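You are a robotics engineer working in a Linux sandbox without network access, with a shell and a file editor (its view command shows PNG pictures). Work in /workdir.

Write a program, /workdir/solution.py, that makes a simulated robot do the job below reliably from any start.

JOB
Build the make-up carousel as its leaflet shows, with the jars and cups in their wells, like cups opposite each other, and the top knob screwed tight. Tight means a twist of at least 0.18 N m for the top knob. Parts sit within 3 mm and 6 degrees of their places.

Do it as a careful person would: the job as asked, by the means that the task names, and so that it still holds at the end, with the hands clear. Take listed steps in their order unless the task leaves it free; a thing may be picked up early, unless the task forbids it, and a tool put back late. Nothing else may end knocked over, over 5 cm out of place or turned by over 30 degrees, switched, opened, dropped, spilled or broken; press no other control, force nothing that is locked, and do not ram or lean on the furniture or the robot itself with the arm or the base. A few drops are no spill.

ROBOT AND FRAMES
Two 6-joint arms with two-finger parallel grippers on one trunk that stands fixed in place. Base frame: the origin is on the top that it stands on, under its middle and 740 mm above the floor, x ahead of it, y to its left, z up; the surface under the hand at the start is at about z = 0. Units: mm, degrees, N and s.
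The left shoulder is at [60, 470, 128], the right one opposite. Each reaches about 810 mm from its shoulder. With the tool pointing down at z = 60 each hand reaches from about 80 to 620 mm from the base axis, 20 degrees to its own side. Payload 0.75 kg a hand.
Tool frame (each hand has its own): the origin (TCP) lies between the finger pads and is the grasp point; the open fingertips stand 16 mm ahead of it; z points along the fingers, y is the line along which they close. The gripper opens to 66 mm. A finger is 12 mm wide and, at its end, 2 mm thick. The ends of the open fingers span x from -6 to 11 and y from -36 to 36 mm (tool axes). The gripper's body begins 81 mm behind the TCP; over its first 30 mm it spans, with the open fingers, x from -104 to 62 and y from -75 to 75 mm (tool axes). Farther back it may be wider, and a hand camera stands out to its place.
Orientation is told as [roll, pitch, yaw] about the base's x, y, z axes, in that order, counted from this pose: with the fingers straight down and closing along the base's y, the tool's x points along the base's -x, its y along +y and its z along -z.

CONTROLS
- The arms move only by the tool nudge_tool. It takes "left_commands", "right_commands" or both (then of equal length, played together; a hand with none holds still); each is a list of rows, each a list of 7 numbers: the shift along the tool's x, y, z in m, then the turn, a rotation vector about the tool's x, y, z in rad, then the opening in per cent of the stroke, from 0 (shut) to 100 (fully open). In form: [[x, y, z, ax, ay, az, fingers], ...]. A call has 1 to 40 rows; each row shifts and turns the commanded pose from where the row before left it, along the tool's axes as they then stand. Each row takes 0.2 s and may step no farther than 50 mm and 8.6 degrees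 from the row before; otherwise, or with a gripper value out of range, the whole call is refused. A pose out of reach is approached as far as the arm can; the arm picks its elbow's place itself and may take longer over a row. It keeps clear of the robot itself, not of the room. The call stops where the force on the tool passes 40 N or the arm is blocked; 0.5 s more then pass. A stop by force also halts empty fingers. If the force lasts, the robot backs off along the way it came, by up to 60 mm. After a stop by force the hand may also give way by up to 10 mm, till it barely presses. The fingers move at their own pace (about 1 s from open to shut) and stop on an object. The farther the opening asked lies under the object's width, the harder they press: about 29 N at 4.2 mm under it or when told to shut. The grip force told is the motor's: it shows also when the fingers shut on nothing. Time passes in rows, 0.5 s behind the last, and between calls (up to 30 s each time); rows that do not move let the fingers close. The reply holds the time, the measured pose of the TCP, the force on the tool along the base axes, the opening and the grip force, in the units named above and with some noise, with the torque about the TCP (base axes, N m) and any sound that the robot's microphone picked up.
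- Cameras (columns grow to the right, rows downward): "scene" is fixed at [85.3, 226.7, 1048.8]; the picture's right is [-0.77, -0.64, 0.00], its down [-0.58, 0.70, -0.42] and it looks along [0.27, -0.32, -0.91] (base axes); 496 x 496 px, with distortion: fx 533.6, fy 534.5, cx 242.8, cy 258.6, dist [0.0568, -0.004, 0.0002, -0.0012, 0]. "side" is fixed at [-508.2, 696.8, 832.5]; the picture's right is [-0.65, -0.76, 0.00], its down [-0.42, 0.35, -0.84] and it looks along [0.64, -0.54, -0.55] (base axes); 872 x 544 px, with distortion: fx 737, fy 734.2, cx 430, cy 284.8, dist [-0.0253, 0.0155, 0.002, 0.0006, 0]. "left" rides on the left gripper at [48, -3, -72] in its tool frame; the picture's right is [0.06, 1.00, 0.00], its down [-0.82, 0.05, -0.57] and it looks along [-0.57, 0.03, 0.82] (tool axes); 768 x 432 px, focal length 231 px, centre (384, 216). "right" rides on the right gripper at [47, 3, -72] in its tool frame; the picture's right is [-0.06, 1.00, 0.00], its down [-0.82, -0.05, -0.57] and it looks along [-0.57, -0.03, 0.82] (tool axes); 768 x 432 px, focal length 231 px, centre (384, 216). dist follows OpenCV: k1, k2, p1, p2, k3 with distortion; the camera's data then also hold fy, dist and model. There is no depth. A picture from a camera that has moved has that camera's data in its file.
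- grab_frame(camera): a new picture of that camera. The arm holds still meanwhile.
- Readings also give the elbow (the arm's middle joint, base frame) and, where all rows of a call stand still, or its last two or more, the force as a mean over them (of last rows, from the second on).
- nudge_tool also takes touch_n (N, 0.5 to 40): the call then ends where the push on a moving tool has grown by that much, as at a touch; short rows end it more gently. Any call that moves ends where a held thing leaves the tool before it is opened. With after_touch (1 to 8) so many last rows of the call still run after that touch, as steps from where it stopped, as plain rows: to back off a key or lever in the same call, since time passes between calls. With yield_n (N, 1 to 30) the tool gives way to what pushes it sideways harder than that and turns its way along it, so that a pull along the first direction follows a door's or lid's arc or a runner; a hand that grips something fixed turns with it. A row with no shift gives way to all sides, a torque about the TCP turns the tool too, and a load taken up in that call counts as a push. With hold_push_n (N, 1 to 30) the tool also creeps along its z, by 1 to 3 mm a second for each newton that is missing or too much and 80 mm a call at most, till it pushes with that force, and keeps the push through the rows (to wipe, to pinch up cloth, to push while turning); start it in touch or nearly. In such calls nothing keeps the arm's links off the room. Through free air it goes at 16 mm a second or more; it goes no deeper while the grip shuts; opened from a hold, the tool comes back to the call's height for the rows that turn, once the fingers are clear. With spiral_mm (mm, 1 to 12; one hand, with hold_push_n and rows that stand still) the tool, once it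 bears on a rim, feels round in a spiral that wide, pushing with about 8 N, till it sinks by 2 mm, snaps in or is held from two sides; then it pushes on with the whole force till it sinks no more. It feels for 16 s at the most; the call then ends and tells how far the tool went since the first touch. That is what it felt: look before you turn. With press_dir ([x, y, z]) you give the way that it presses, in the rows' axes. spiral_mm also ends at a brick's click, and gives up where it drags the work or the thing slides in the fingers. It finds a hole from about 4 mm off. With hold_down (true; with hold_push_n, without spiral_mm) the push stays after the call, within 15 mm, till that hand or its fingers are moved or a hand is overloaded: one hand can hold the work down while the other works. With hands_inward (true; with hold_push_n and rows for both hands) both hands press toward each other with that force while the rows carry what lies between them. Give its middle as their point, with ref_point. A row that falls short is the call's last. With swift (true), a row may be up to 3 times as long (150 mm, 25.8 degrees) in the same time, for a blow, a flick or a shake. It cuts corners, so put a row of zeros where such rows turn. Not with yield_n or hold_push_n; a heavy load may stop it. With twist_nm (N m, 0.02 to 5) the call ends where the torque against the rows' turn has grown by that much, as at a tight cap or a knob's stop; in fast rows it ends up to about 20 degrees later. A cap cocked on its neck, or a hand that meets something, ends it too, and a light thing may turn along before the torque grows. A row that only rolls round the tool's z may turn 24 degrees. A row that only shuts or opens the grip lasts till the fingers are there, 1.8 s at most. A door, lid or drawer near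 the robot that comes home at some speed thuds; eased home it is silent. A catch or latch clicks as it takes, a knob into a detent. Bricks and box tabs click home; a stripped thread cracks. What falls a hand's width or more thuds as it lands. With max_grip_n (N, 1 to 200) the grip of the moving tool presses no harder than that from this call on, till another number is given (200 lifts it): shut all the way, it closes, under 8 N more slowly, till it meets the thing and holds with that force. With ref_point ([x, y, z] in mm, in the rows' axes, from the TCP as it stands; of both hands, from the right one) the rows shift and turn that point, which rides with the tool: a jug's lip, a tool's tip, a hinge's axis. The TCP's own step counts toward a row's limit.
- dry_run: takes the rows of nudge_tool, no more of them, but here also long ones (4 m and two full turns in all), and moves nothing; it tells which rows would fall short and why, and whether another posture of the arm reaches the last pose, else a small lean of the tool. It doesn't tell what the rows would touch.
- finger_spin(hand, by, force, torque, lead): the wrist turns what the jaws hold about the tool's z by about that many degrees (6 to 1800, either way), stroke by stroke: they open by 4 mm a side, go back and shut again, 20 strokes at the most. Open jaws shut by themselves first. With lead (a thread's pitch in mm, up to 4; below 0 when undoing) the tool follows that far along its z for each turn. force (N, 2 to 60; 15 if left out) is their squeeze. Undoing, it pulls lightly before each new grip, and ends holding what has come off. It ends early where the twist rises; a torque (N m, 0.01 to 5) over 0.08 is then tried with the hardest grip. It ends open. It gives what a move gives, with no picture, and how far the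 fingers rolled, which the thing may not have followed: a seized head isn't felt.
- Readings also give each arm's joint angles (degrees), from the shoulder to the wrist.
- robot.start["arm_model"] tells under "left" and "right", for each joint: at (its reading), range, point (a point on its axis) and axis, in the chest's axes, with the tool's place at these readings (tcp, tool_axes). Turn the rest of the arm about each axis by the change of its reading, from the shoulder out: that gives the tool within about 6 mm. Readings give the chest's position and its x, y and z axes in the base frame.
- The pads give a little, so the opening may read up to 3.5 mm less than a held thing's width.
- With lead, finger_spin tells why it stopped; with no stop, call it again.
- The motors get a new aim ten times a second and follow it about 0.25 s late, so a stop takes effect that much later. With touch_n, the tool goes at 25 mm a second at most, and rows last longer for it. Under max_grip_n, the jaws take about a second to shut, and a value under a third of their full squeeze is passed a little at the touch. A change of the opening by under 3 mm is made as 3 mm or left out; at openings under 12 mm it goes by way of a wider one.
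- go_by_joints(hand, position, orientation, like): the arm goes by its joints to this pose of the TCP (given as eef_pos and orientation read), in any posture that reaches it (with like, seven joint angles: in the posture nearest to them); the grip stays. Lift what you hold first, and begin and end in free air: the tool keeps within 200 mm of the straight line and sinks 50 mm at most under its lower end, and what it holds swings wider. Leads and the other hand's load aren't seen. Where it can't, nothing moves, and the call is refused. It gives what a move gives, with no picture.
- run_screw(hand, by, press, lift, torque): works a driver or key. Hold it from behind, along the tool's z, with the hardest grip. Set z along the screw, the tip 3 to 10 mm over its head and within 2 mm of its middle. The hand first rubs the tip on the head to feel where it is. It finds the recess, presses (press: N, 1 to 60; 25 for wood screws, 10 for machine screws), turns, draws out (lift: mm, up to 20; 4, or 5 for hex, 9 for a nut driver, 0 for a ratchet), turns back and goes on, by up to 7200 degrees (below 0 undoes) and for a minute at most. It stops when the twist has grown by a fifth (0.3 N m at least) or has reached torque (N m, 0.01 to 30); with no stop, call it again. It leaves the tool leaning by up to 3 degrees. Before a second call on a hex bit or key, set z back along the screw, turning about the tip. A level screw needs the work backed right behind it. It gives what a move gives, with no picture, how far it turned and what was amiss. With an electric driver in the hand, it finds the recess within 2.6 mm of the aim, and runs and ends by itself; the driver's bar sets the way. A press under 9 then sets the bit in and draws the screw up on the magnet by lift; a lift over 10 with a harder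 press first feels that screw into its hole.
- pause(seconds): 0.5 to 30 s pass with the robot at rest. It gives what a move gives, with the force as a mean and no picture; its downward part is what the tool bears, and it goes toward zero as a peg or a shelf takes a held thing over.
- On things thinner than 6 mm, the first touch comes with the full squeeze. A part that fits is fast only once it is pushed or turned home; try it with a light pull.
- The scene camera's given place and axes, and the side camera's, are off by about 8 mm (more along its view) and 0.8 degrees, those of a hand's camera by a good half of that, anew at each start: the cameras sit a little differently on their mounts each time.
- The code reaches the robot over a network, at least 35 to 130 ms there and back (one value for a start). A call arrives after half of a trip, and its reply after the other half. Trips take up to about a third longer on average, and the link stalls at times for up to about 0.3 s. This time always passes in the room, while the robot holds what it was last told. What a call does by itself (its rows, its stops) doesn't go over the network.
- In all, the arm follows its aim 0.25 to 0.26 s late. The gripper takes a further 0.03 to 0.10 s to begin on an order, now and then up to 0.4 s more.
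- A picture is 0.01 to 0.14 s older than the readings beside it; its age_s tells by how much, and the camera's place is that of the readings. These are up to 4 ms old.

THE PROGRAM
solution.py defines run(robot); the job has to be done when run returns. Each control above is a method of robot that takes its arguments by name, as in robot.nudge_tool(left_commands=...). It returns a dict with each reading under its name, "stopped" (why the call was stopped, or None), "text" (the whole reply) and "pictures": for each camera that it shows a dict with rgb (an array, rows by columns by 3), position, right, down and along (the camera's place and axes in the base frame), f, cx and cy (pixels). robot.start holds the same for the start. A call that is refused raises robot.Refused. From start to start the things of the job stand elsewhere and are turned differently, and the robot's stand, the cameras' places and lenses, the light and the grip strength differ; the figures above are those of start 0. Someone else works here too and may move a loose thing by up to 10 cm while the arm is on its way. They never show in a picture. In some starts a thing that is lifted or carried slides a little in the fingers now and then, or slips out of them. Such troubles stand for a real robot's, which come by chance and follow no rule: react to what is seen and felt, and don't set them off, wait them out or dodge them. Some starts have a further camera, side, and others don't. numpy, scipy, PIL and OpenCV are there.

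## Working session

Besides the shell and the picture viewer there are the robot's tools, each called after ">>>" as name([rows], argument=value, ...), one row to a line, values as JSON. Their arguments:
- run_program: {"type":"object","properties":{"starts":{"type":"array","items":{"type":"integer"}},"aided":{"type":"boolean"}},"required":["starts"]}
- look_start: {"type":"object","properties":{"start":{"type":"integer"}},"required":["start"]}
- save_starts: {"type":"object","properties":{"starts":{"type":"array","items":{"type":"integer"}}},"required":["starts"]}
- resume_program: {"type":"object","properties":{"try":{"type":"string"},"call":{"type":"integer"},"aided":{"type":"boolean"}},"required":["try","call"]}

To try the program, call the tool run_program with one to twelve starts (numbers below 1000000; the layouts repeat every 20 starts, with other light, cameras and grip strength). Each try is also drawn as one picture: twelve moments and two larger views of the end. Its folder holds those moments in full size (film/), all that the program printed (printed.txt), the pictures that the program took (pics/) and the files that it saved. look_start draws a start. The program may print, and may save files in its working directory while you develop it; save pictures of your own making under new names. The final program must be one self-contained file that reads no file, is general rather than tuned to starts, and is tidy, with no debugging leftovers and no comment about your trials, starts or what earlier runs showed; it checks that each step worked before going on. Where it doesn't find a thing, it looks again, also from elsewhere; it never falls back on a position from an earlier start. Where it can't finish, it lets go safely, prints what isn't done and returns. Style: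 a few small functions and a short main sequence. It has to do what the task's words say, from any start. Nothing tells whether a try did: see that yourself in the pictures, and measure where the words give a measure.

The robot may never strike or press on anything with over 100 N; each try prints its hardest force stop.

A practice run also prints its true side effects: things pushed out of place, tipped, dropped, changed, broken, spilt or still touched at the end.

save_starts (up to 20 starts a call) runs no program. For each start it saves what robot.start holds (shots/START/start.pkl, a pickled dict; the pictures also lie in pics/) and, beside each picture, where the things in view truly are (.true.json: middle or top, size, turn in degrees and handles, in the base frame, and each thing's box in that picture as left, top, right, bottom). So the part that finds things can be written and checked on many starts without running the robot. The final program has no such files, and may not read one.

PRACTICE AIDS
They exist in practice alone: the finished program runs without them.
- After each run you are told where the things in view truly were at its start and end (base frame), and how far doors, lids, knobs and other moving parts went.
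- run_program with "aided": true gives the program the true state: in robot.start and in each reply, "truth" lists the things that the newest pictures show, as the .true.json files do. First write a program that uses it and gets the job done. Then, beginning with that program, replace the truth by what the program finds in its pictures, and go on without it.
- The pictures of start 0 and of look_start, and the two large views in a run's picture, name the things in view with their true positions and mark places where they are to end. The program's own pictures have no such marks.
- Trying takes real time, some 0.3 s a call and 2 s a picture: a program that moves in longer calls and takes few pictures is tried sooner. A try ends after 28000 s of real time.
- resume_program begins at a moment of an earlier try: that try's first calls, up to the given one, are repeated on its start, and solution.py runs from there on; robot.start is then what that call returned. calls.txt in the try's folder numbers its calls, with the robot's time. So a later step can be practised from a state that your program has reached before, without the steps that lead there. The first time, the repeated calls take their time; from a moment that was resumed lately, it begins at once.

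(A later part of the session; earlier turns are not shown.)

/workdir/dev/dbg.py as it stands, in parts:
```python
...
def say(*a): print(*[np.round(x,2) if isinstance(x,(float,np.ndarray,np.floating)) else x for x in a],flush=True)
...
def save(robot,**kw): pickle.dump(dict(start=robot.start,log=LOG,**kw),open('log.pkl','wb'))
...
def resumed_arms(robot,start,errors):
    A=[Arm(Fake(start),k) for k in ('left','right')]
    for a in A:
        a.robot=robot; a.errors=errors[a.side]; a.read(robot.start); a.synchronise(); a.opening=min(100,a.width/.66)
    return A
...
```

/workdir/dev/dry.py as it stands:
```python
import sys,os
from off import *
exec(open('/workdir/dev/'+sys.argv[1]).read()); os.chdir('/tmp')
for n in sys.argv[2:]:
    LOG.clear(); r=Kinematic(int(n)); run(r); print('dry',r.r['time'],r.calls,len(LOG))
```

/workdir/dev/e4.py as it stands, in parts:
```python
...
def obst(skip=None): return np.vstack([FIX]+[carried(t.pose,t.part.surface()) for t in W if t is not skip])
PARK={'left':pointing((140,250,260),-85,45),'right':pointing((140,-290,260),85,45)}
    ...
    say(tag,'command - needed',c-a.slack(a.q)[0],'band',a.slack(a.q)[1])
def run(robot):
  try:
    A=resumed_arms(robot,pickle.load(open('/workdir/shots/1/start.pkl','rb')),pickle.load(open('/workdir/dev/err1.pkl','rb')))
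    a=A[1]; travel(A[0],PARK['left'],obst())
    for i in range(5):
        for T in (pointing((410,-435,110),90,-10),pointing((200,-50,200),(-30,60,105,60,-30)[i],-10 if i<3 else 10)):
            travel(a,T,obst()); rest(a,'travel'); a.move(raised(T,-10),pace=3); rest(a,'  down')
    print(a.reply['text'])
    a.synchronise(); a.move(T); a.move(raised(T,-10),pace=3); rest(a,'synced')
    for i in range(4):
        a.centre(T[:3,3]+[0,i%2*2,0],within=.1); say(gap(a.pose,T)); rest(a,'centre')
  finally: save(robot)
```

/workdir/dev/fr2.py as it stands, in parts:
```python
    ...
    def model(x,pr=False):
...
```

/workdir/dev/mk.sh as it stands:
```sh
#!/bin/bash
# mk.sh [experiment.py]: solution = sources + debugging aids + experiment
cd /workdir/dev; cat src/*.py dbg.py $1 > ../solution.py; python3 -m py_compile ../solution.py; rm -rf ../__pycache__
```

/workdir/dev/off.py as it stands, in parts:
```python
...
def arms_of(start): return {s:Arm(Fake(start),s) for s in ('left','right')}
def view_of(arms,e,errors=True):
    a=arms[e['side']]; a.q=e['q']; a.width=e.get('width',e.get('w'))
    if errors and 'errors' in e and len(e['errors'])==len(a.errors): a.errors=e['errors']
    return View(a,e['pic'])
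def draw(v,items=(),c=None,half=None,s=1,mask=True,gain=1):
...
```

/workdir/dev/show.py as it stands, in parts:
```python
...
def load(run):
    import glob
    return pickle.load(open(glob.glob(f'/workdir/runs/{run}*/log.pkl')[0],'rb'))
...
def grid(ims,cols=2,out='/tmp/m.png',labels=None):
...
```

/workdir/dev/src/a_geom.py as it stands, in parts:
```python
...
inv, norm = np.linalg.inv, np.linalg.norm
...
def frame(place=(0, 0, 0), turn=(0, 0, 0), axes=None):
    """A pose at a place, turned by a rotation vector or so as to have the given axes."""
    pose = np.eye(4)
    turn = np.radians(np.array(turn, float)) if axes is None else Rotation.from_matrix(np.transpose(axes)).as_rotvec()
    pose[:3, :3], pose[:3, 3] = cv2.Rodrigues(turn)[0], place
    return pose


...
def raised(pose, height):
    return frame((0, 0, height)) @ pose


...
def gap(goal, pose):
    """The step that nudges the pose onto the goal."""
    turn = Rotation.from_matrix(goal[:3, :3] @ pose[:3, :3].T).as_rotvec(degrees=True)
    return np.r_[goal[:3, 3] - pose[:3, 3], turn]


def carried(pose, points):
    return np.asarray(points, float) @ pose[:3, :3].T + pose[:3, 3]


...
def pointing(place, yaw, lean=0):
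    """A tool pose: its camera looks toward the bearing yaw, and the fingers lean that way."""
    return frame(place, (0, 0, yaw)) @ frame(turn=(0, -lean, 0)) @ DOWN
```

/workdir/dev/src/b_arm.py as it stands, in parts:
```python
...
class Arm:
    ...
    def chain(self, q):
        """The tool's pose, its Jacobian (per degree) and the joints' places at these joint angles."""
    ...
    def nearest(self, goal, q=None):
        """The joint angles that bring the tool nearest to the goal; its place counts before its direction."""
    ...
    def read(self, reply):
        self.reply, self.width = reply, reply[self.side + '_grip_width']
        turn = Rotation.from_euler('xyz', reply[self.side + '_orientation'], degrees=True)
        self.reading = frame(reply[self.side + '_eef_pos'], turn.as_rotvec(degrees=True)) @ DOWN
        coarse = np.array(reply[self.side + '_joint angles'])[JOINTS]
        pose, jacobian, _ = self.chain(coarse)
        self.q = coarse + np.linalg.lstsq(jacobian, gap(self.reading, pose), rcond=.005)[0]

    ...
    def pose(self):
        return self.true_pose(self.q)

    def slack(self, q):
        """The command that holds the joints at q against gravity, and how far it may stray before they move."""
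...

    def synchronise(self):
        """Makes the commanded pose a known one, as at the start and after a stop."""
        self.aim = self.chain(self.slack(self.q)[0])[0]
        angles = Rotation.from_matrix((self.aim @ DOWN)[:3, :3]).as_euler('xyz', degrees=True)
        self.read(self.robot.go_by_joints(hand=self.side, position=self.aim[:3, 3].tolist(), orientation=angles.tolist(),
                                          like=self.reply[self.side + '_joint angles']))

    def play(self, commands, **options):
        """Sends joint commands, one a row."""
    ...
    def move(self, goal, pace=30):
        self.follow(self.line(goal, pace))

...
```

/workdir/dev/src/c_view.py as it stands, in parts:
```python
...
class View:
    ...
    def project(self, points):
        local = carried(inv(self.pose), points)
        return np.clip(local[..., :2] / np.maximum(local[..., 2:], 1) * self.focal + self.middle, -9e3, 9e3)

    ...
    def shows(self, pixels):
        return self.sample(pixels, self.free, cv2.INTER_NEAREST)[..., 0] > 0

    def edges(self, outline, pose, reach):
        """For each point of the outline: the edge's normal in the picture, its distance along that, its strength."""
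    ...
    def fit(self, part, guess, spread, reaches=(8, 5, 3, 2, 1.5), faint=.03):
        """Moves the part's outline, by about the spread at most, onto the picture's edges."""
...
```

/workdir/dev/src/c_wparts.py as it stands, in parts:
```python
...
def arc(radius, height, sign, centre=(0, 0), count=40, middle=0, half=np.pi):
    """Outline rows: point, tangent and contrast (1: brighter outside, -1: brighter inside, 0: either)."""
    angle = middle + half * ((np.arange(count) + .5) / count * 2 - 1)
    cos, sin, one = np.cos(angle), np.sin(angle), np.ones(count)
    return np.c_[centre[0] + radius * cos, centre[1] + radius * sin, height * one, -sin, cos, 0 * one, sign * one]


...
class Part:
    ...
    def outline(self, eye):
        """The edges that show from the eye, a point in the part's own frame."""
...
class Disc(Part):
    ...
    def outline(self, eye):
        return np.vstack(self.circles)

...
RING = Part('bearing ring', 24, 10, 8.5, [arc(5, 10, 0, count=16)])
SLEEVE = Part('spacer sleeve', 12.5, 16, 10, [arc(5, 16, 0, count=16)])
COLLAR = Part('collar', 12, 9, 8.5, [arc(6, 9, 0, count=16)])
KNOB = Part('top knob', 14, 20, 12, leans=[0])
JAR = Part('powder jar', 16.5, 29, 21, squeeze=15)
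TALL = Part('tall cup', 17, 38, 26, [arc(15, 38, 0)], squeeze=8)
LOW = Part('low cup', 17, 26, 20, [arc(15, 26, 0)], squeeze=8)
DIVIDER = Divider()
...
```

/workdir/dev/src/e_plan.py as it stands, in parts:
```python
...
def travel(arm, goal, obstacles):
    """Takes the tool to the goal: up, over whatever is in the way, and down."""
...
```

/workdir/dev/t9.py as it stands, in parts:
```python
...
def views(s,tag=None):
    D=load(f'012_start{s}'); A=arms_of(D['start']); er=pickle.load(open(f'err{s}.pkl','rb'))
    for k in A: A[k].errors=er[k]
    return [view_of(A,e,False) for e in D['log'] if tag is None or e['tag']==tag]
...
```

```bash
cd /workdir/runs/015_start1; head -24 printed.txt | cut -c1-400
```

```text
travel command - needed [-0.08  0.07  0.43  0.07 -0.08 -0.08] band [0.1  0.61 0.38 0.15 0.18 0.16]
  down command - needed [-0.04  0.02  0.38  0.14 -0.21 -0.11] band [0.1  0.62 0.38 0.15 0.18 0.16]
travel command - needed [ 0.02  0.13  0.34 -0.22 -0.15  0.04] band [0.1  0.75 0.38 0.15 0.18 0.16]
  down command - needed [ 0.04  0.25  0.04 -0.22  0.04 -0.02] band [0.1  0.75 0.38 0.15 0.18 0.16]
travel command - needed [ 0.03  0.07  0.19  0.16  0.02 -0.25] band [0.1  0.61 0.38 0.15 0.18 0.16]
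  down command - needed [ 0.01 -0.    0.14  0.17  0.08 -0.02] band [0.1  0.61 0.38 0.15 0.18 0.16]
travel command - needed [ 0.04  0.99  0.27  0.04 -0.06  0.23] band [0.1  0.81 0.38 0.15 0.18 0.16]
  down command - needed [ 0.02  0.52 -0.25  0.01  0.21  0.1 ] band [0.1  0.81 0.38 0.15 0.18 0.16]
travel command - needed [ 0.03  0.13  0.22  0.08  0.05 -0.2 ] band [0.1  0.61 0.38 0.15 0.18 0.16]
  down command - needed [ 0.02 -0.01  0.42  0.18 -0.04 -0.26] band [0.1  0.62 0.38 0.15 0.18 0.16]
travel command - needed [ 0.03  0.29  0.23 -0.05 -0.21  0.06] band [0.1  0.8  0.38 0.15 0.18 0.16]
  down command - needed [ 0.04  0.26  0.12  0.07 -0.23  0.15] band [0.1  0.8  0.38 0.15 0.18 0.16]
travel command - needed [-0.04  0.29  0.09  0.08  0.02 -0.17] band [0.1  0.61 0.38 0.15 0.18 0.16]
  down command - needed [-0.05  0.09  0.25  0.27 -0.1  -0.27] band [0.1  0.61 0.38 0.15 0.18 0.16]
travel command - needed [0.03 0.43 0.23 0.07 0.01 0.11] band [0.1  0.7  0.38 0.15 0.18 0.16]
  down command - needed [ 0.12  0.1   0.17 -0.1   0.03  0.1 ] band [0.1  0.71 0.38 0.15 0.18 0.16]
travel command - needed [ 0.24  0.24  0.01 -0.06  0.01  0.03] band [0.1  0.61 0.38 0.15 0.18 0.16]
  down command - needed [ 0.23  0.28  0.2  -0.02 -0.02  0.14] band [0.1  0.61 0.38 0.15 0.18 0.16]
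travel command - needed [ 0.13  0.19  0.44  0.02 -0.01 -0.08] band [0.1  0.77 0.38 0.15 0.18 0.16]
  down command - needed [ 0.16  0.21  0.01 -0.01 -0.11 -0.05] band [0.1  0.77 0.38 0.15 0.18 0.16]
time: 222.8
left_eef_pos: [142.8, 245.5, 260.1]
left_orientation: [5.7, -44.7, -90.4]
left_contact_force: [-0.1, -0.7, 1.1]
```

```bash
cd /workdir/dev; python3 - <<'E'
p='/workdir/dev/src/b_arm.py'; s=open(p).read()
s=s.replace('''    def synchronise(self):
        """Makes the commanded pose a known one, as at the start and after a stop."""
        self.aim = self.chain(self.slack(self.q)[0])[0]
''','''    def synchronise(self, aim=None):
        """Makes the commanded pose a known one: at the start, after a stop, and when many rows have added up."""
        self.aim = self.chain(self.slack(self.q)[0])[0] if aim is None else aim
''')
open(p,'w').write(s)
s=open('/workdir/dev/e3.py').read()
s=s[:s.index('def run(robot)')]+'''def shake(a,T):
    m,b=a.slack(a.nearest(T)); TAG[0]='shake'
    a.play([m+b*k for k in (3,3,-2.5,-2.5,2.1,2.1,-1.8,-1.8,1.5,1.5,-1.3,-1.3,1.1,1.1,-.9,-.9,.7,.7,-.5,-.5,0,0)]); return a.q-a.nearest(T)
def run(robot):
  try:
    A=resumed_arms(robot,pickle.load(open('/workdir/shots/1/start.pkl','rb')),pickle.load(open('/workdir/dev/err1.pkl','rb')))
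    for a,o,s in ((A[1],A[0],1),(A[0],A[1],-1)):
        travel(o,PARK[o.side],obst())
        for T in (pointing((410,-435*s,165),90*s,-10),pointing((200,-50,215),-30*s,-10),pointing((260,-200*s,110),0,0),pointing((160,-20,215),60*s,10),pointing((400,0,100),40*s,20),pointing((300,-200*s,110),170*s,20)):
            TAG[0]='travel'; travel(a,T,obst()); e1=shake(a,T); a.synchronise(a.aim); e2=shake(a,T); say(a.side,'shake',e1,'synced',e2)
            for h in (-10,-20,-10,0):
                TAG[0]='stroke'; a.move(raised(T,h),pace=3); say('   ',h,a.q-a.nearest(raised(T,h)),gap(a.pose,raised(T,h))[:3])
  finally: save(robot)
'''
open('/workdir/dev/e4.py','w').write(s)
E
python3 dry.py e4.py 1 | tail -1; ./mk.sh e4.py
```

```text
    0 [-0.   -0.02  0.    0.    0.04 -0.  ] [-0.03 -0.16  0.1 ]Traceback (most recent call last):
  File "/workdir/dev/dry.py", line 5, in <module>
    LOG.clear(); r=Kinematic(int(n)); run(r); print('dry',r.r['time'],r.calls,len(LOG))
                                      ~~~^^^
  File "<string>", line 110, in run
  File "<string>", line 103, in shake
  File "<string>", line 32, in logged_play
  File "/workdir/dev/src/b_arm.py", line 111, in play
    self.read(self.robot.nudge_tool(**{self.side + '_commands': rows[first:first + 40]}, **options))
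              ~~~~~~~~~~~~~~~~~~~~~^^^^^^^^^^^^^^^^^^^^^^^^^^^^^^^^^^^^^^^^^^^^^^^^^^^^^^^^^^^^^^^^
  File "/workdir/dev/off.py", line 39, in nudge_tool
    assert norm(r[:3])<.05 and np.degrees(norm(r[3:6]))<8.6,r
           ^^^^^^^^^^^^^^^^^^^^^^^^^^^^^^^^^^^^^^^^^^^^^^^^
AssertionError: [-0.03341486562003109, -0.0062794436169753, -0.05911477594810874, -0.017328241164318973, -0.14111778956701188, 0.00012877128917932823, 99.84848484848486]
```

>>> resume_program(try="013_start1", call=71)

```text
start 1: the program crashed; ended at 246 s after 37 calls; force stops 0; side effects: none; picture: runs/016_start1/film.png
truly, at the start (base frame, mm): carousel foot middle [390.0, -85.0, 91.0], turned -90.0 degrees; bearing ring middle [170.0, 125.0, 5.0], turned -19.0 degrees; spacer sleeve middle [411.0, 324.0, 16.0], turned 30.0 degrees; collar middle [441.0, 259.0, 13.0], turned 137.0 degrees; large tier middle [425.0, 140.0, 39.0], turned -90.0 degrees; small tier middle [428.0, -301.0, 29.0], turned -4.0 degrees; divider middle [365.0, -435.0, 31.0], turned -90.0 degrees; powder jar middle [289.0, 44.0, 23.0], turned 44.0 degrees; tall cup middle [271.0, -126.0, 27.0], turned 163.0 degrees; divider middle [410.0, -435.0, 31.0], turned -90.0 degrees; powder jar middle [280.0, 110.0, 23.0], turned -90.0 degrees; low cup middle [344.0, -193.0, 21.0], turned 121.0 degrees; divider middle [455.0, -435.0, 31.0], turned -90.0 degrees; powder jar middle [280.0, 175.0, 23.0], turned -90.0 degrees; tall cup middle [251.0, -492.0, 27.0], turned 39.0 degrees; divider middle [500.0, -435.0, 31.0], turned -90.0 degrees
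truly, at the end (base frame, mm): carousel foot middle [162.0, -20.0, 83.0], turned -60.0 degrees; spacer sleeve middle [411.0, 324.0, 16.0], turned 30.0 degrees; collar middle [441.0, 259.0, 13.0], turned 137.0 degrees; large tier middle [162.0, -20.0, 55.0], turned -120.0 degrees; small tier middle [428.0, -301.0, 29.0], turned -4.0 degrees; divider middle [365.0, -435.0, 31.0], turned -90.0 degrees; powder jar middle [289.0, 44.0, 23.0], turned 44.0 degrees; tall cup middle [271.0, -126.0, 27.0], turned 163.0 degrees; divider middle [410.0, -435.0, 31.0], turned -90.0 degrees; powder jar middle [280.0, 110.0, 23.0], turned -90.0 degrees; low cup middle [344.0, -193.0, 21.0], turned 121.0 degrees; divider middle [455.0, -435.0, 31.0], turned -90.0 degrees; powder jar middle [280.0, 175.0, 23.0], turned -90.0 degrees; tall cup middle [251.0, -492.0, 27.0], turned 39.0 degrees; divider middle [500.0, -435.0, 31.0], turned -90.0 degrees; powder jar middle [290.0, 324.0, 23.0], turned -148.0 degrees
  0.66]
    0 [-0.04 -0.19  0.   -0.06 -0.14 -0.  ] [ 0.44 -0.34  1.15]
right shake [ 0.06 -0.34 -0.49  0.1   0.14 -0.14] synced [ 0.15 -0.15 -0.27 -0.08 -0.01  0.18]
    -10 [ 0.11 -0.13 -0.17 -0.07  0.06  0.25] [-0.52  0.38  1.84]
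    -20 [ 0.1  -0.26  0.11  0.02 -0.2   0.24] [-0.82  0.28  1.44]
    -10 [ 0.05 -0.17 -0.39  0.1  -0.04 -0.07] [-0.21  1.38  3.46]
    0 [ 0.1  -0.23 -0.12  0.03  0.01  0.22] [-0.81  0.27  2.45]
right shake [-0.   -0.15 -0.21 -0.01 -0.11 -0.2 ] synced [-0.11 -0.18 -0.13  0.08 -0.1  -0.14]
    -10 [ 0.04 -0.22 -0.17 -0.25 -0.12  0.36] [1.37 0.87 2.12]
    -20 [ 0.01 -0.09 -0.26  0.06 -0.06 -0.19] [0.88 1.56 1.76]
    -10 [-0.03 -0.25 -0.14  0.12 -0.24 -0.26] [0.88 1.57 2.14]
    0 [-0.02 -0.2  -0.19 -0.07 -0.01 -0.2 ] [0.97 0.68 2.1 ]
right shake [-0.01 -0.3  -0.45 -0.16 -0.01  0.15] synced [-0.04 -0.28 -0.38 -0.23 -0.18 -0.17]
    -10 [-0.07 -0.21 -0.19 -0.11 -0.07 -0.18] [1.07 0.4  2.87]
    -20 [-0.04 -0.35 -0.05 -0.17 -0.27 -0.2 ] [0.96 0.49 3.28]
    -10 [-0.04 -0.24 -0.27  0.17 -0.05 -0.2 ] [-0.13  0.8   3.49]
    0 [-0.03 -0.27 -0.31  0.03 -0.04 -0.09] [0.29 0.7  3.99]
Traceback (most recent call last):
  File "solution.py", line 685, in run
    TAG[0]='travel'; travel(a,T,obst()); e1=shake(a,T); a.synchronise(a.aim); e2=shake(a,T); say(a.side,'shake',e1,'synced',e2)
                                            ~~~~~^^^^^
  File "solution.py", line 678, in shake
    a.play([m+b*k for k in (3,3,-2.5,-2.5,2.1,2.1,-1.8,-1.8,1.5,1.5,-1.3,-1.3,1.1,1.1,-.9,-.9,.7,.7,-.5,-.5,0,0)]); return a.q-a.nearest(T)
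    ~~~~~~^^^^^^^^^^^^^^^^^^^^^^^^^^^^^^^^^^^^^^^^^^^^^^^^^^^^^^^^^^^^^^^^^^^^^^^^^^^^^^^^^^^^^^^^^^^^^^^^^^^^^^^^
  File "solution.py", line 573, in logged_play
    try: _play(self,commands,**k)
         ~~~~~^^^^^^^^^^^^^^^^^^^
  File "solution.py", line 178, in play
    self.read(self.robot.nudge_tool(**{self.side + '_commands': rows[first:first + 40]}, **options))
              ~~~~~~~~~~~~~~~~~~~~~^^^^^^^^^^^^^^^^^^^^^^^^^^^^^^^^^^^^^^^^^^^^^^^^^^^^^^^^^^^^^^^^
Refused: row 3 steps farther than a row can; nothing moved
```

```bash
cd /workdir/runs/016_start1; head -36 printed.txt | cut -c1-400
```

```text
right shake [-0.02 -0.12 -0.47 -0.11 -0.04 -0.05] synced [-0.04 -0.16 -0.21  0.03 -0.03 -0.35]
    -10 [-0.04 -0.09 -0.33  0.04  0.05 -0.14] [1.3  0.18 2.17]
    -20 [-0.02 -0.3  -0.18  0.   -0.08 -0.11] [1.06 0.09 2.69]
    -10 [-0.04 -0.07 -0.05 -0.06 -0.19  0.13] [ 0.9  -0.22  0.66]
    0 [-0.04 -0.19  0.   -0.06 -0.14 -0.  ] [ 0.44 -0.34  1.15]
right shake [ 0.06 -0.34 -0.49  0.1   0.14 -0.14] synced [ 0.15 -0.15 -0.27 -0.08 -0.01  0.18]
    -10 [ 0.11 -0.13 -0.17 -0.07  0.06  0.25] [-0.52  0.38  1.84]
    -20 [ 0.1  -0.26  0.11  0.02 -0.2   0.24] [-0.82  0.28  1.44]
    -10 [ 0.05 -0.17 -0.39  0.1  -0.04 -0.07] [-0.21  1.38  3.46]
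    0 [ 0.1  -0.23 -0.12  0.03  0.01  0.22] [-0.81  0.27  2.45]
right shake [-0.   -0.15 -0.21 -0.01 -0.11 -0.2 ] synced [-0.11 -0.18 -0.13  0.08 -0.1  -0.14]
    -10 [ 0.04 -0.22 -0.17 -0.25 -0.12  0.36] [1.37 0.87 2.12]
    -20 [ 0.01 -0.09 -0.26  0.06 -0.06 -0.19] [0.88 1.56 1.76]
    -10 [-0.03 -0.25 -0.14  0.12 -0.24 -0.26] [0.88 1.57 2.14]
    0 [-0.02 -0.2  -0.19 -0.07 -0.01 -0.2 ] [0.97 0.68 2.1 ]
right shake [-0.01 -0.3  -0.45 -0.16 -0.01  0.15] synced [-0.04 -0.28 -0.38 -0.23 -0.18 -0.17]
    -10 [-0.07 -0.21 -0.19 -0.11 -0.07 -0.18] [1.07 0.4  2.87]
    -20 [-0.04 -0.35 -0.05 -0.17 -0.27 -0.2 ] [0.96 0.49 3.28]
    -10 [-0.04 -0.24 -0.27  0.17 -0.05 -0.2 ] [-0.13  0.8   3.49]
    0 [-0.03 -0.27 -0.31  0.03 -0.04 -0.09] [0.29 0.7  3.99]
Traceback (most recent call last):
  File "solution.py", line 685, in run
    TAG[0]='travel'; travel(a,T,obst()); e1=shake(a,T); a.synchronise(a.aim); e2=shake(a,T); say(a.side,'shake',e1,'synced',e2)
                                            ~~~~~^^^^^
  File "solution.py", line 678, in shake
    a.play([m+b*k for k in (3,3,-2.5,-2.5,2.1,2.1,-1.8,-1.8,1.5,1.5,-1.3,-1.3,1.1,1.1,-.9,-.9,.7,.7,-.5,-.5,0,0)]); return a.q-a.nearest(T)
    ~~~~~~^^^^^^^^^^^^^^^^^^^^^^^^^^^^^^^^^^^^^^^^^^^^^^^^^^^^^^^^^^^^^^^^^^^^^^^^^^^^^^^^^^^^^^^^^^^^^^^^^^^^^^^^
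  File "solution.py", line 573, in logged_play
    try: _play(self,commands,**k)
         ~~~~~^^^^^^^^^^^^^^^^^^^
  File "solution.py", line 178, in play
    self.read(self.robot.nudge_tool(**{self.side + '_commands': rows[first:first + 40]}, **options))
```

```bash
cd /workdir/dev; cat > t10.py <<'E'
from off import *
A=arms_of(pickle.load(open('/workdir/shots/1/start.pkl','rb')))
R=[];S=[]
for run in ('015_start1','016_start1'):
    for e in load(run)['log']:
        if e['kind']!='move' or e['tag'] not in('stroke','shake'): continue
        a=A[e['side']]; c=e['commands'][-1]; sag=e['q']-a.slack(e['q'])[0]
        R.append(e['q']-c); S.append(sag)
R=np.array(R);S=np.array(S)
for j in (1,2,3,4): print(j,'model sag',S[:,j].min().round(2),S[:,j].max().round(2),'true',np.polyfit(S[:,j],R[:,j],1),'ratio',(R[:,j]@S[:,j]/(S[:,j]@S[:,j])).round(2),'mean res',(R-S)[:,j].mean().round(2))
E
python3 t10.py
```

```text
1 model sag 0.85 1.55 true [ 0.89 -0.08] ratio 0.81 mean res -0.2
2 model sag 0.69 0.82 true [-0.56  0.95] ratio 0.68 mean res -0.24
3 model sag -0.07 0.08 true [ 0.67 -0.02] ratio 0.61 mean res -0.02
4 model sag -0.05 0.31 true [ 1.09 -0.08] ratio 0.77 mean res -0.07
```

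```bash
cd /workdir/dev; cat > t11.py <<'E'
from off import *
L=load('014_start1'); A=arms_of(pickle.load(open('/workdir/shots/1/start.pkl','rb')))
P=[e for e in L['log'] if e['kind']=='pic']
print([(i,e['tag']) for i,e in enumerate(P)])
ims=[];lab=[]
for i,e in enumerate(P):
    if e['tag'].startswith('hover') and i in (3,9,16,23,27,30,37,43):
        v=view_of(A,e); ims.append(draw(v,[],(384,130),(190,125),2,False)); lab.append(f"{i} {e['tag']}")
grid(ims,2,labels=lab)
E
python3 t11.py
```

```text
[(0, 'park'), (1, 'park'), (2, 'pick divider'), (3, 'hover divider'), (4, 'placed divider'), (5, 'pick divider'), (6, 'hover divider'), (7, 'placed divider'), (8, 'pick divider'), (9, 'hover divider'), (10, 'placed divider'), (11, 'turned'), (12, 'pick divider'), (13, 'hover divider'), (14, 'placed divider'), (15, 'pick powder jar'), (16, 'hover powder jar'), (17, 'placed powder jar'), (18, 'pick powder jar'), (19, 'hover powder jar'), (20, 'placed powder jar'), (21, 'turned'), (22, 'pick powder jar'), (23, 'hover powder jar'), (24, 'placed powder jar'), (25, 'turned'), (26, 'pick powder jar'), (27, 'hover powder jar'), (28, 'placed powder jar'), (29, 'pick spacer sleeve'), (30, 'hover spacer sleeve'), (31, 'placed spacer sleeve'), (32, 'pick small tier'), (33, 'hover small tier'), (34, 'placed small tier'), (35, 'placed small tier'), (36, 'pick tall cup'), (37, 'hover tall cup'), (38, 'placed tall cup'), (39, 'pick low cup'), (40, 'hover low cup'), (41, 'placed low cup'), (42, 'pick tall cup'), (43, 'hover tall cup'), (44, 'placed tall cup'), (45, 'pick low cup')]
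```

View /tmp/m.png

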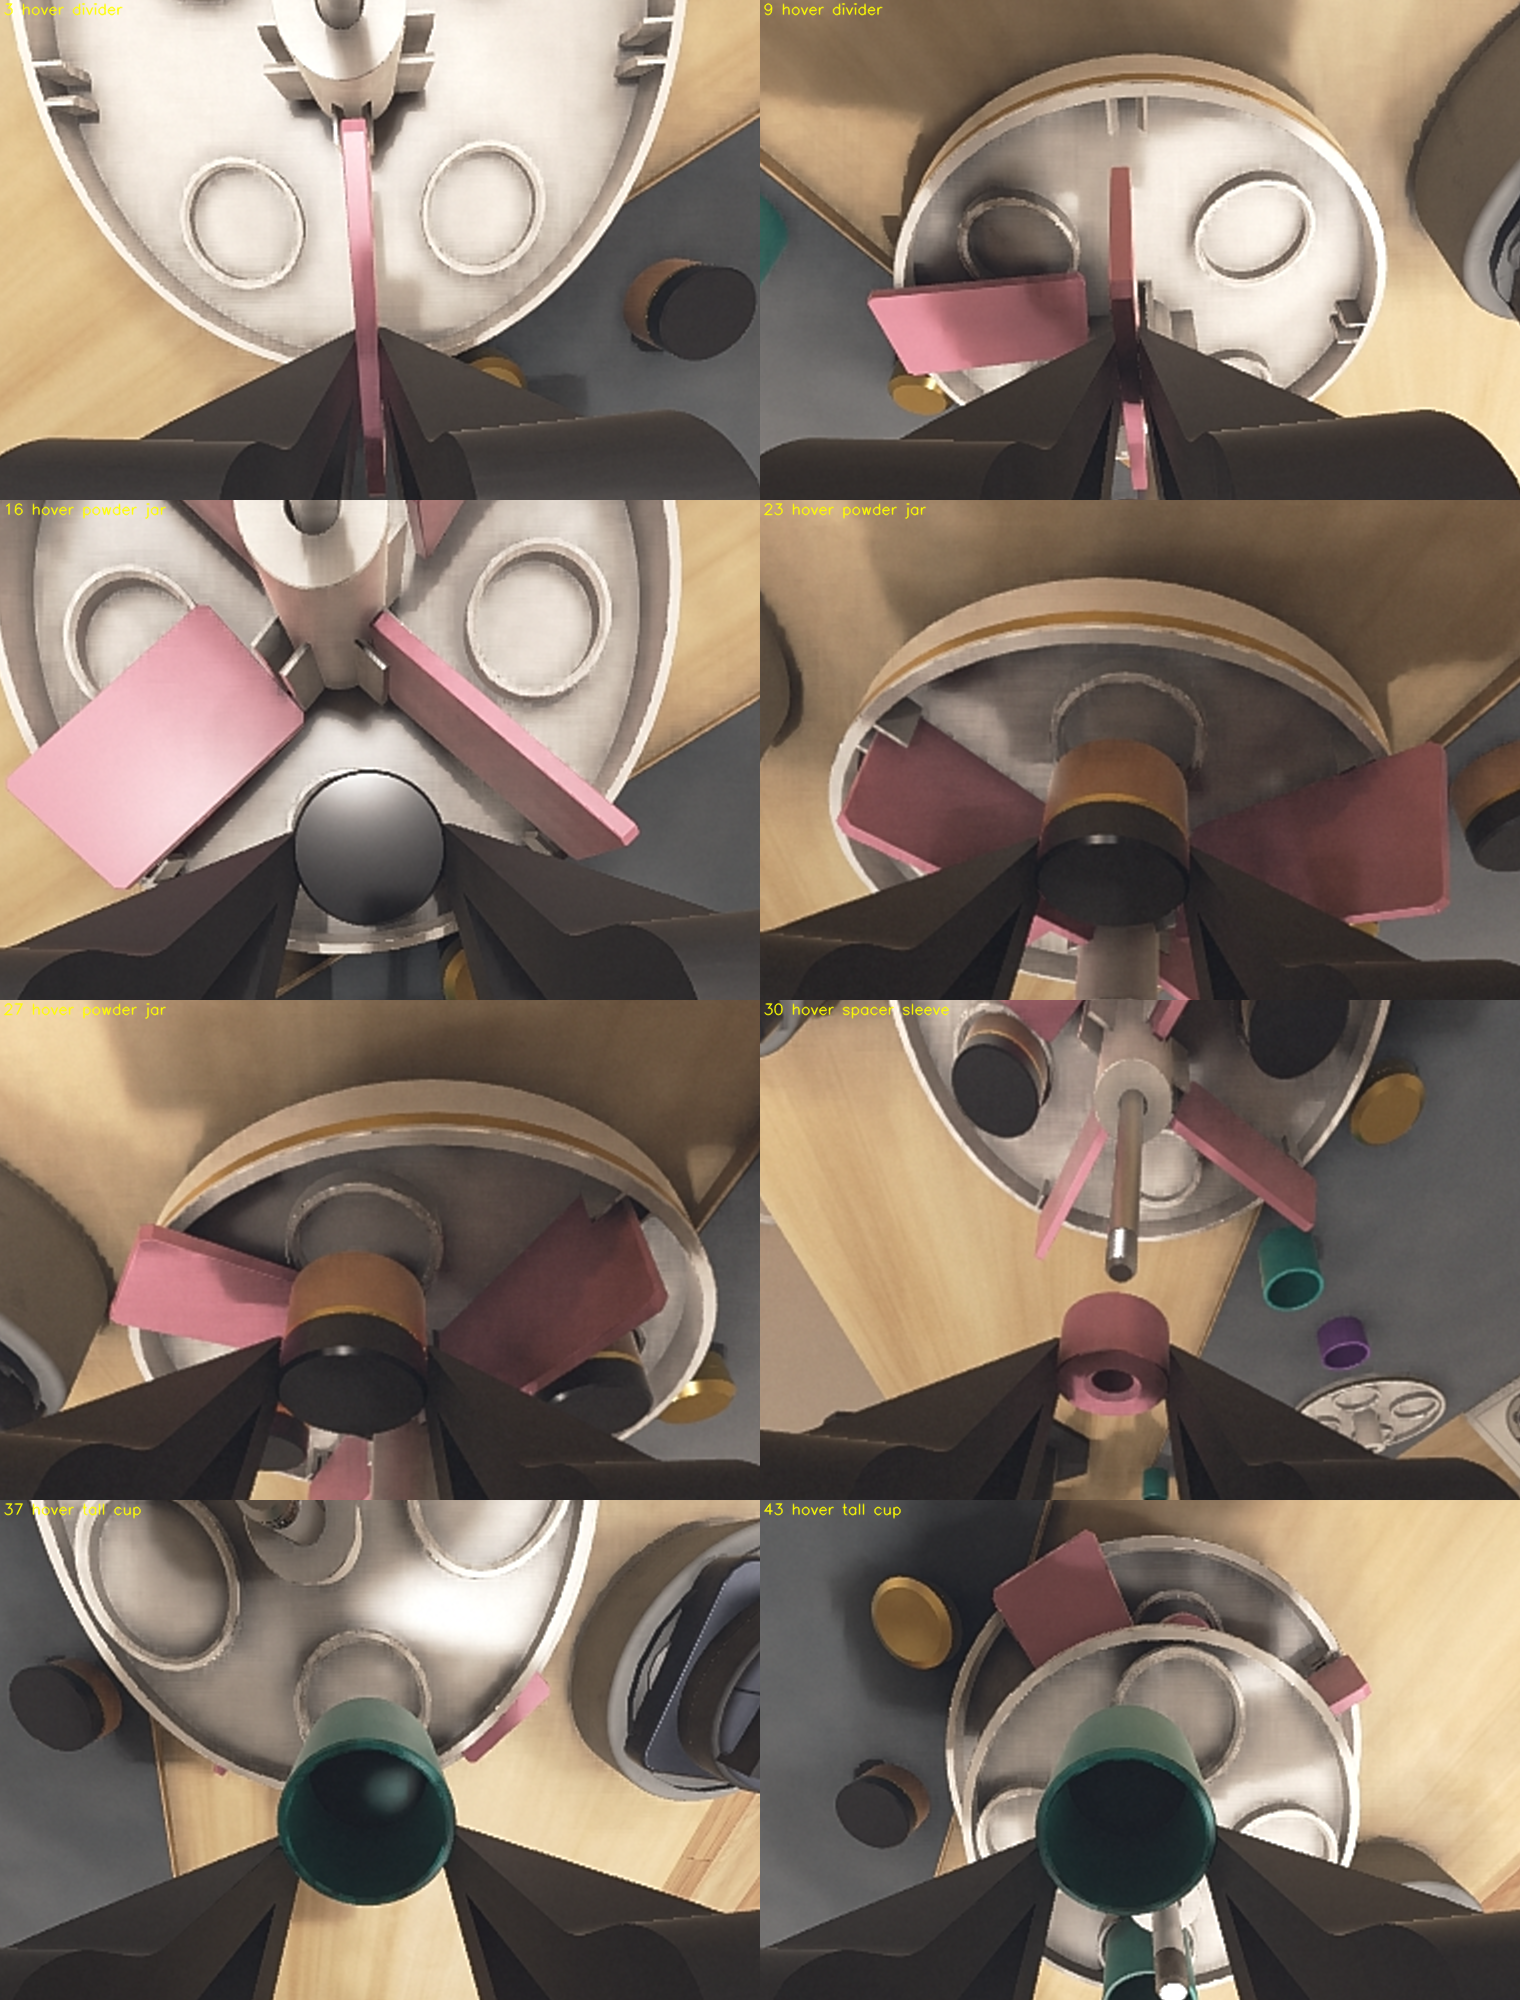

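```bash
cd /workdir/dev; cat > t11.py <<'E'
from off import *
L=load('014_start1'); A=arms_of(pickle.load(open('/workdir/shots/1/start.pkl','rb')))
P=[e for e in L['log'] if e['kind']=='pic']
PARTS={p.name:p for p in (JAR,TALL,LOW,SLEEVE,DIVIDER,KNOB,COLLAR,RING)}
def Q(x,y,z=8,yaw=0): return frame((x,y,z),(0,0,yaw))
ims=[];lab=[]
for i,part,T in ((23,JAR,None),(22,JAR,Q(280,175)),(16,JAR,Q(274,50)),(30,SLEEVE,None),(29,SLEEVE,Q(411,324)),(29,COLLAR,Q(441,259)),(37,TALL,None),(39,LOW,Q(344,-193)),(15,KNOB,Q(274,-32)),(43,KNOB,Q(274,-32)),(18,KNOB,Q(274,-32)),(2,DIVIDER,Q(365,-435,11,90))):
    e=P[i]; v=view_of(A,e)
    if T is None: T=v.arm.pose@e['held']; sp=[2,2,2,3,3,1]
    else: sp=[3,3,.3,.3,.3,2]
    f=v.fit(part,T,sp); print(i,part.name,gap(f.pose,T),round(f.support,2))
    c=carried(f.pose,[0,0,part.height/2]); d=norm(c-v.pose[:3,3]); h=int(max(part.radius,part.height*.6)*1.7*231/carried(inv(v.pose),c)[2])
    ims.append(cv2.resize(draw(v,[(part.outline(carried(inv(f.pose),v.pose[:3,3])),f.pose)],c,h,190/h,False,1.3),(380,380))); lab.append(f"{i} {part.name}")
grid(ims,4,labels=lab)
E
python3 t11.py
```

```text
23 powder jar [-1.03 -2.82 -1.49 -1.5  -1.09  0.  ] 0.83
22 powder jar [-1.35 -0.19 -0.22  0.02  0.05  0.  ] 0.67
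16 powder jar [-0.57 -0.33 -0.    0.   -0.   -0.  ] 0.03
30 spacer sleeve [ 0.5  -0.64 -0.75 -0.37  0.44 -0.  ] 0.78
29 spacer sleeve [-1.42  0.93 -0.09 -0.04 -0.03 -0.  ] 0.92
29 collar [-1.06  0.85 -0.   -0.   -0.    0.  ] 1.0
37 tall cup [ 1.   -0.   -0.72  0.19  0.26  0.  ] 0.89
39 low cup [-0.    0.5  -0.21  0.02 -0.08 -0.  ] 0.91
15 top knob [0. 0. 0. 0. 0. 0.] 0.0
43 top knob [ 1.61 -2.5   0.01  0.05 -0.02 -0.  ] 0.5
18 top knob [ 2.26 -1.07  0.01 -0.03 -0.01 -0.  ] 0.65
2 divider [ 0.26  0.86 -0.03 -0.02  0.    0.15] 0.88
```

View /tmp/m.png

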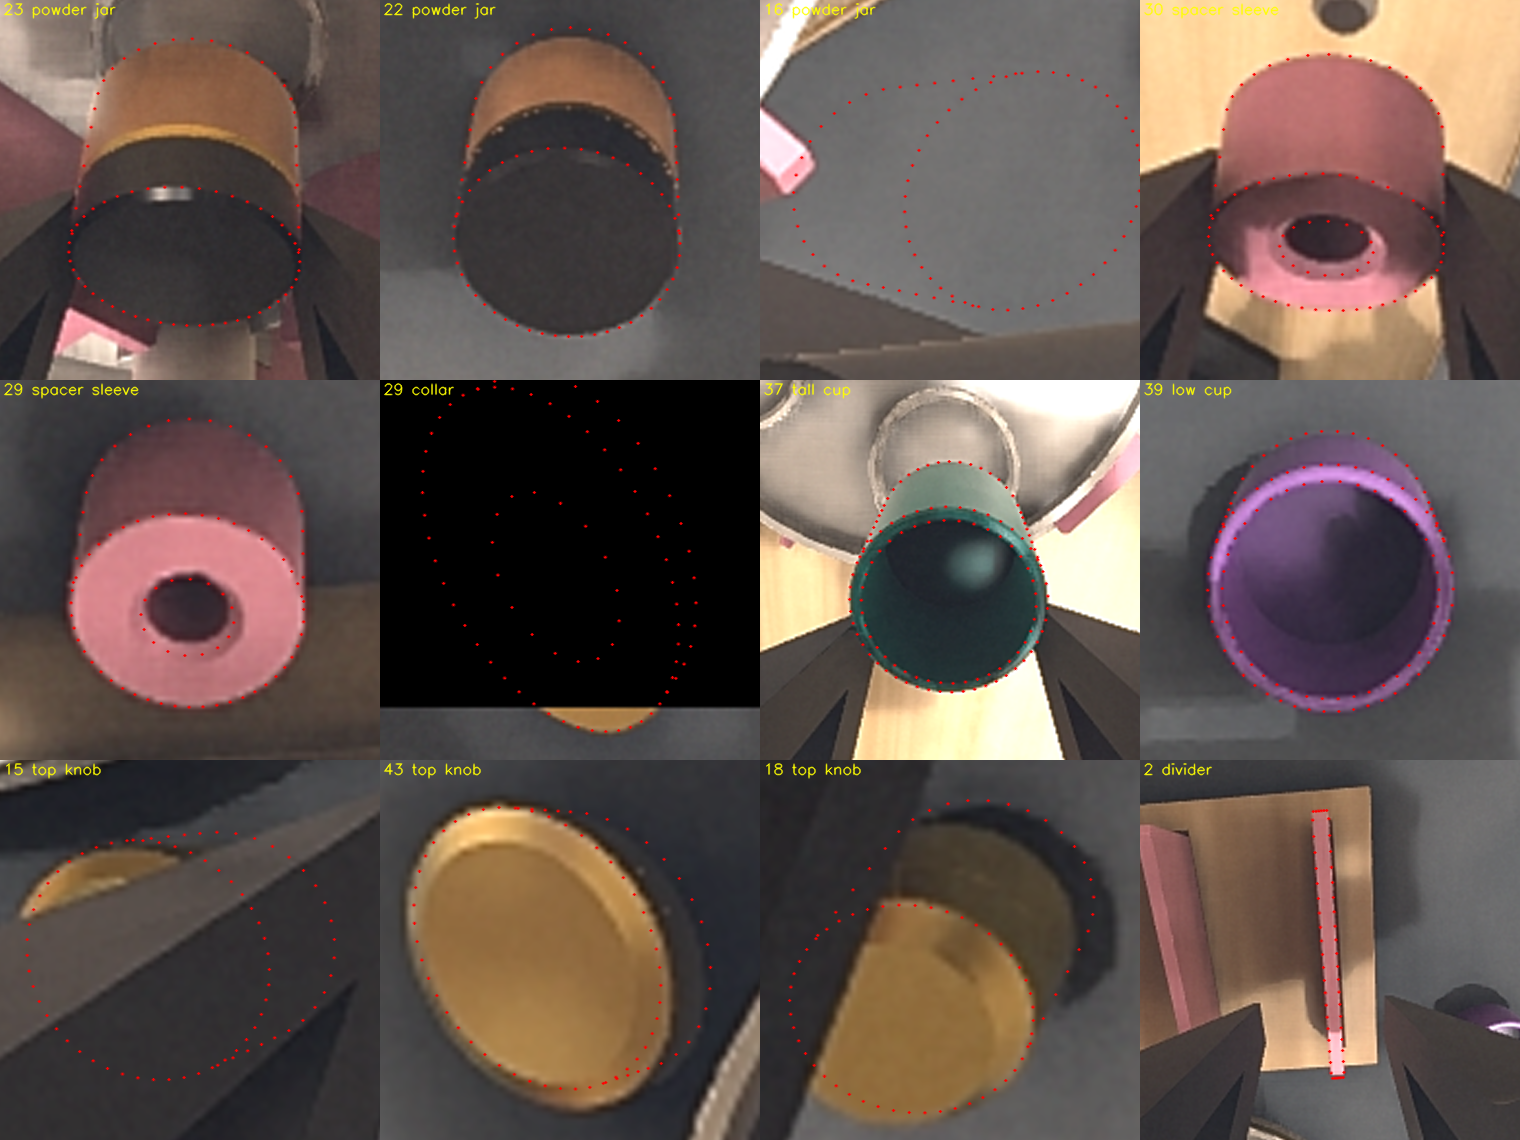

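```bash
cd /workdir/dev; cat t9.py; cat > t12.py <<'E'
from off import *
from t9 import views
V=views(1)
ims=[]
for c in ((274,-32,18),(441,259,12),(280,175,22)):
    c=np.array(c,float); S=[v for v in V if v.shows(v.project(c+np.array([[0,0,0],[20,0,0],[-20,0,0],[0,20,0],[0,-20,0.]]))).all()]
    S.sort(key=lambda v:norm(v.pose[:3,3]-c)*(1.3-.6*norm((v.pose[:3,3]-c)[:2])/norm(v.pose[:3,3]-c)))
    for v in S[:6]:
        h=int(26*231/carried(inv(v.pose),c)[2]); ims.append(cv2.resize(draw(v,[],c,h,120/h,False,1.3),(240,240)))
grid(ims,6)
E
python3 t12.py
```

```text
from off import *
def views(s,tag=None):
    D=load(f'012_start{s}'); A=arms_of(D['start']); er=pickle.load(open(f'err{s}.pkl','rb'))
    for k in A: A[k].errors=er[k]
    return [view_of(A,e,False) for e in D['log'] if tag is None or e['tag']==tag]
if __name__=='__main__':
    V=views(0,'carousel foot'); c=np.array([415,-115,8.]); ims=[]
    O=np.vstack([circle(70,0,0,count=30),circle(4,166,0,count=8)])
    for v in V[2:8]:
        print(v.pose[:3,3]); ims.append(draw(v,[(O,frame(c))],c=c+[0,0,40],half=(100,90),s=2.5,mask=False))
    grid(ims,3)
```

View /tmp/m.png

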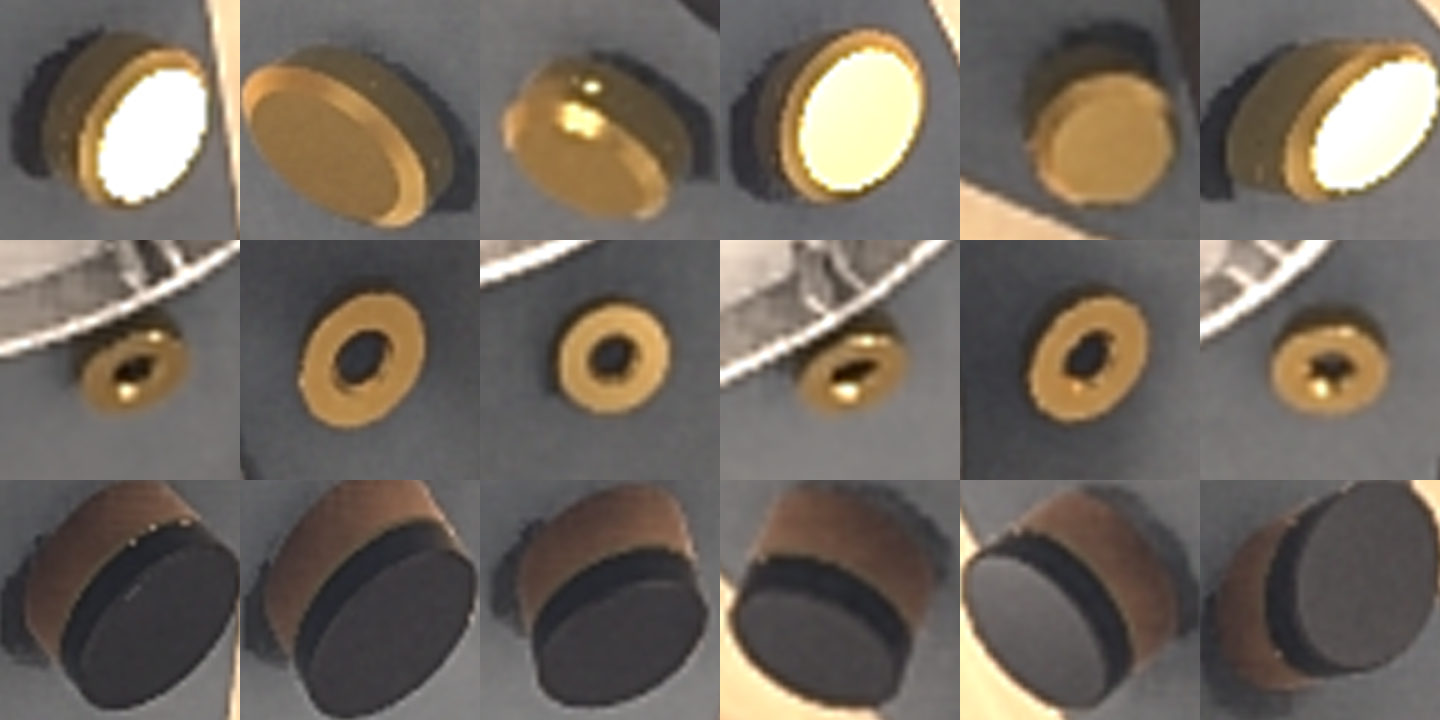

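```bash
cd /workdir/dev; cat > t12.py <<'E'
from off import *
from t9 import views
V=views(1)
def near(c,n=14):
    c=np.array(c,float); S=[v for v in V if v.shows(v.project(c+np.array([[0,0,0],[20,0,0],[-20,0,0],[0,20,0],[0,-20,0.]]))).all()]
    return sorted(S,key=lambda v:norm(v.pose[:3,3]-c))[:n]
def measure2(V,model,x,reaches=(2.5,2,1.5,1.2,1.2)):
    x=np.array(x,float)
    for reach in reaches:
        obs=[]
        for v in V:
            T=frame((*x[:2],8)); eye=carried(inv(T),v.pose[:3,3]); O=model(x[2:],eye); n,d,st=v.edges(O,T,reach); ok=st>.05; obs.append((v,eye,ok,n[ok],(v.project(carried(T,O[:,:3]))+d[:,None]*n)[ok]))
        res=lambda x: np.concatenate([((v.project(model(x[2:],eye)[ok,:3]+[*x[:2],8])-m)*n).sum(1) for v,eye,ok,n,m in obs])
        o=least_squares(res,x,loss='cauchy',f_scale=.3); x=o.x
    return x,np.median(abs(o.fun)).round(2)
def front(r,z,eye,sign=0): return arc(r,z,sign,count=12,middle=np.arctan2(eye[1],eye[0]),half=1.0)
print('knob',measure2(near((274,-32,18)),lambda p,e:np.vstack([arc(p[0],p[1],0),arc(p[2],p[3],0),front(p[2],p[4],e)]),[276,-33,12,24,14.5,21,6]))
print('collar',measure2(near((441,259,12)),lambda p,e:np.vstack([arc(p[0],p[1],0),arc(p[2],p[1],0)]),[440,260,12,9,5.5]))
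print('jar',measure2(near((280,175,22)),lambda p,e:np.vstack([arc(p[0],p[1],0),front(p[0],p[2],e,1),front(p[3],p[4],e,-1)]),[279,175,16.5,28.5,19,16,1]))
print('ring',measure2(near((170,125,5)),lambda p,e:np.vstack([arc(p[0],p[1],0),arc(p[2],p[1],0)]),[169,124,24,2,5.5]))
print('low',measure2(near((344,-193,22)),lambda p,e:np.vstack([arc(p[0],p[1],0),arc(p[2],p[1],0),front(p[3],p[4],e)]),[344,-193,17,26,15,17,0]))
print('tall',measure2(near((271,-126,22)),lambda p,e:np.vstack([arc(p[0],p[1],0),arc(p[2],p[1],0),front(p[3],p[4],e)]),[271,-126,17,38,15,17,0]))
L=load('013_start1'); A=arms_of(L['start']); P=[e for e in L['log'] if e['kind']=='pic']; ims=[]
for i in (5,6,10,11):
    v=view_of(A,P[i]); c=np.array([275,-33,20.]); h=int(30*231/carried(inv(v.pose),c)[2]); ims.append(cv2.resize(draw(v,[(arc(14,0,0,count=12),frame((275,-33,8)))],c,h,180/h,False,1.3),(360,360)))
grid(ims,4)
E
python3 t12.py
```

```text
knob (array([275.42, -34.25,  12.05,  23.76,  14.98,  20.24,   6.59]), np.float64(0.22))
collar (array([439.12, 259.45,  11.91,   8.29,   4.21]), np.float64(0.26))
jar (array([278.51, 174.75,  16.27,  28.39,  19.49,  16.91,   2.85]), np.float64(0.28))
ring (array([168.19, 124.56,  23.68,   1.72,   5.49]), np.float64(0.25))
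low (array([ 343.73, -193.21,   15.77,   24.37,   15.77,   16.67,    1.29]), np.float64(0.26))
tall (array([ 270.44, -126.2 ,   14.88,   38.12,   14.88,   16.63,    1.13]), np.float64(0.22))
```

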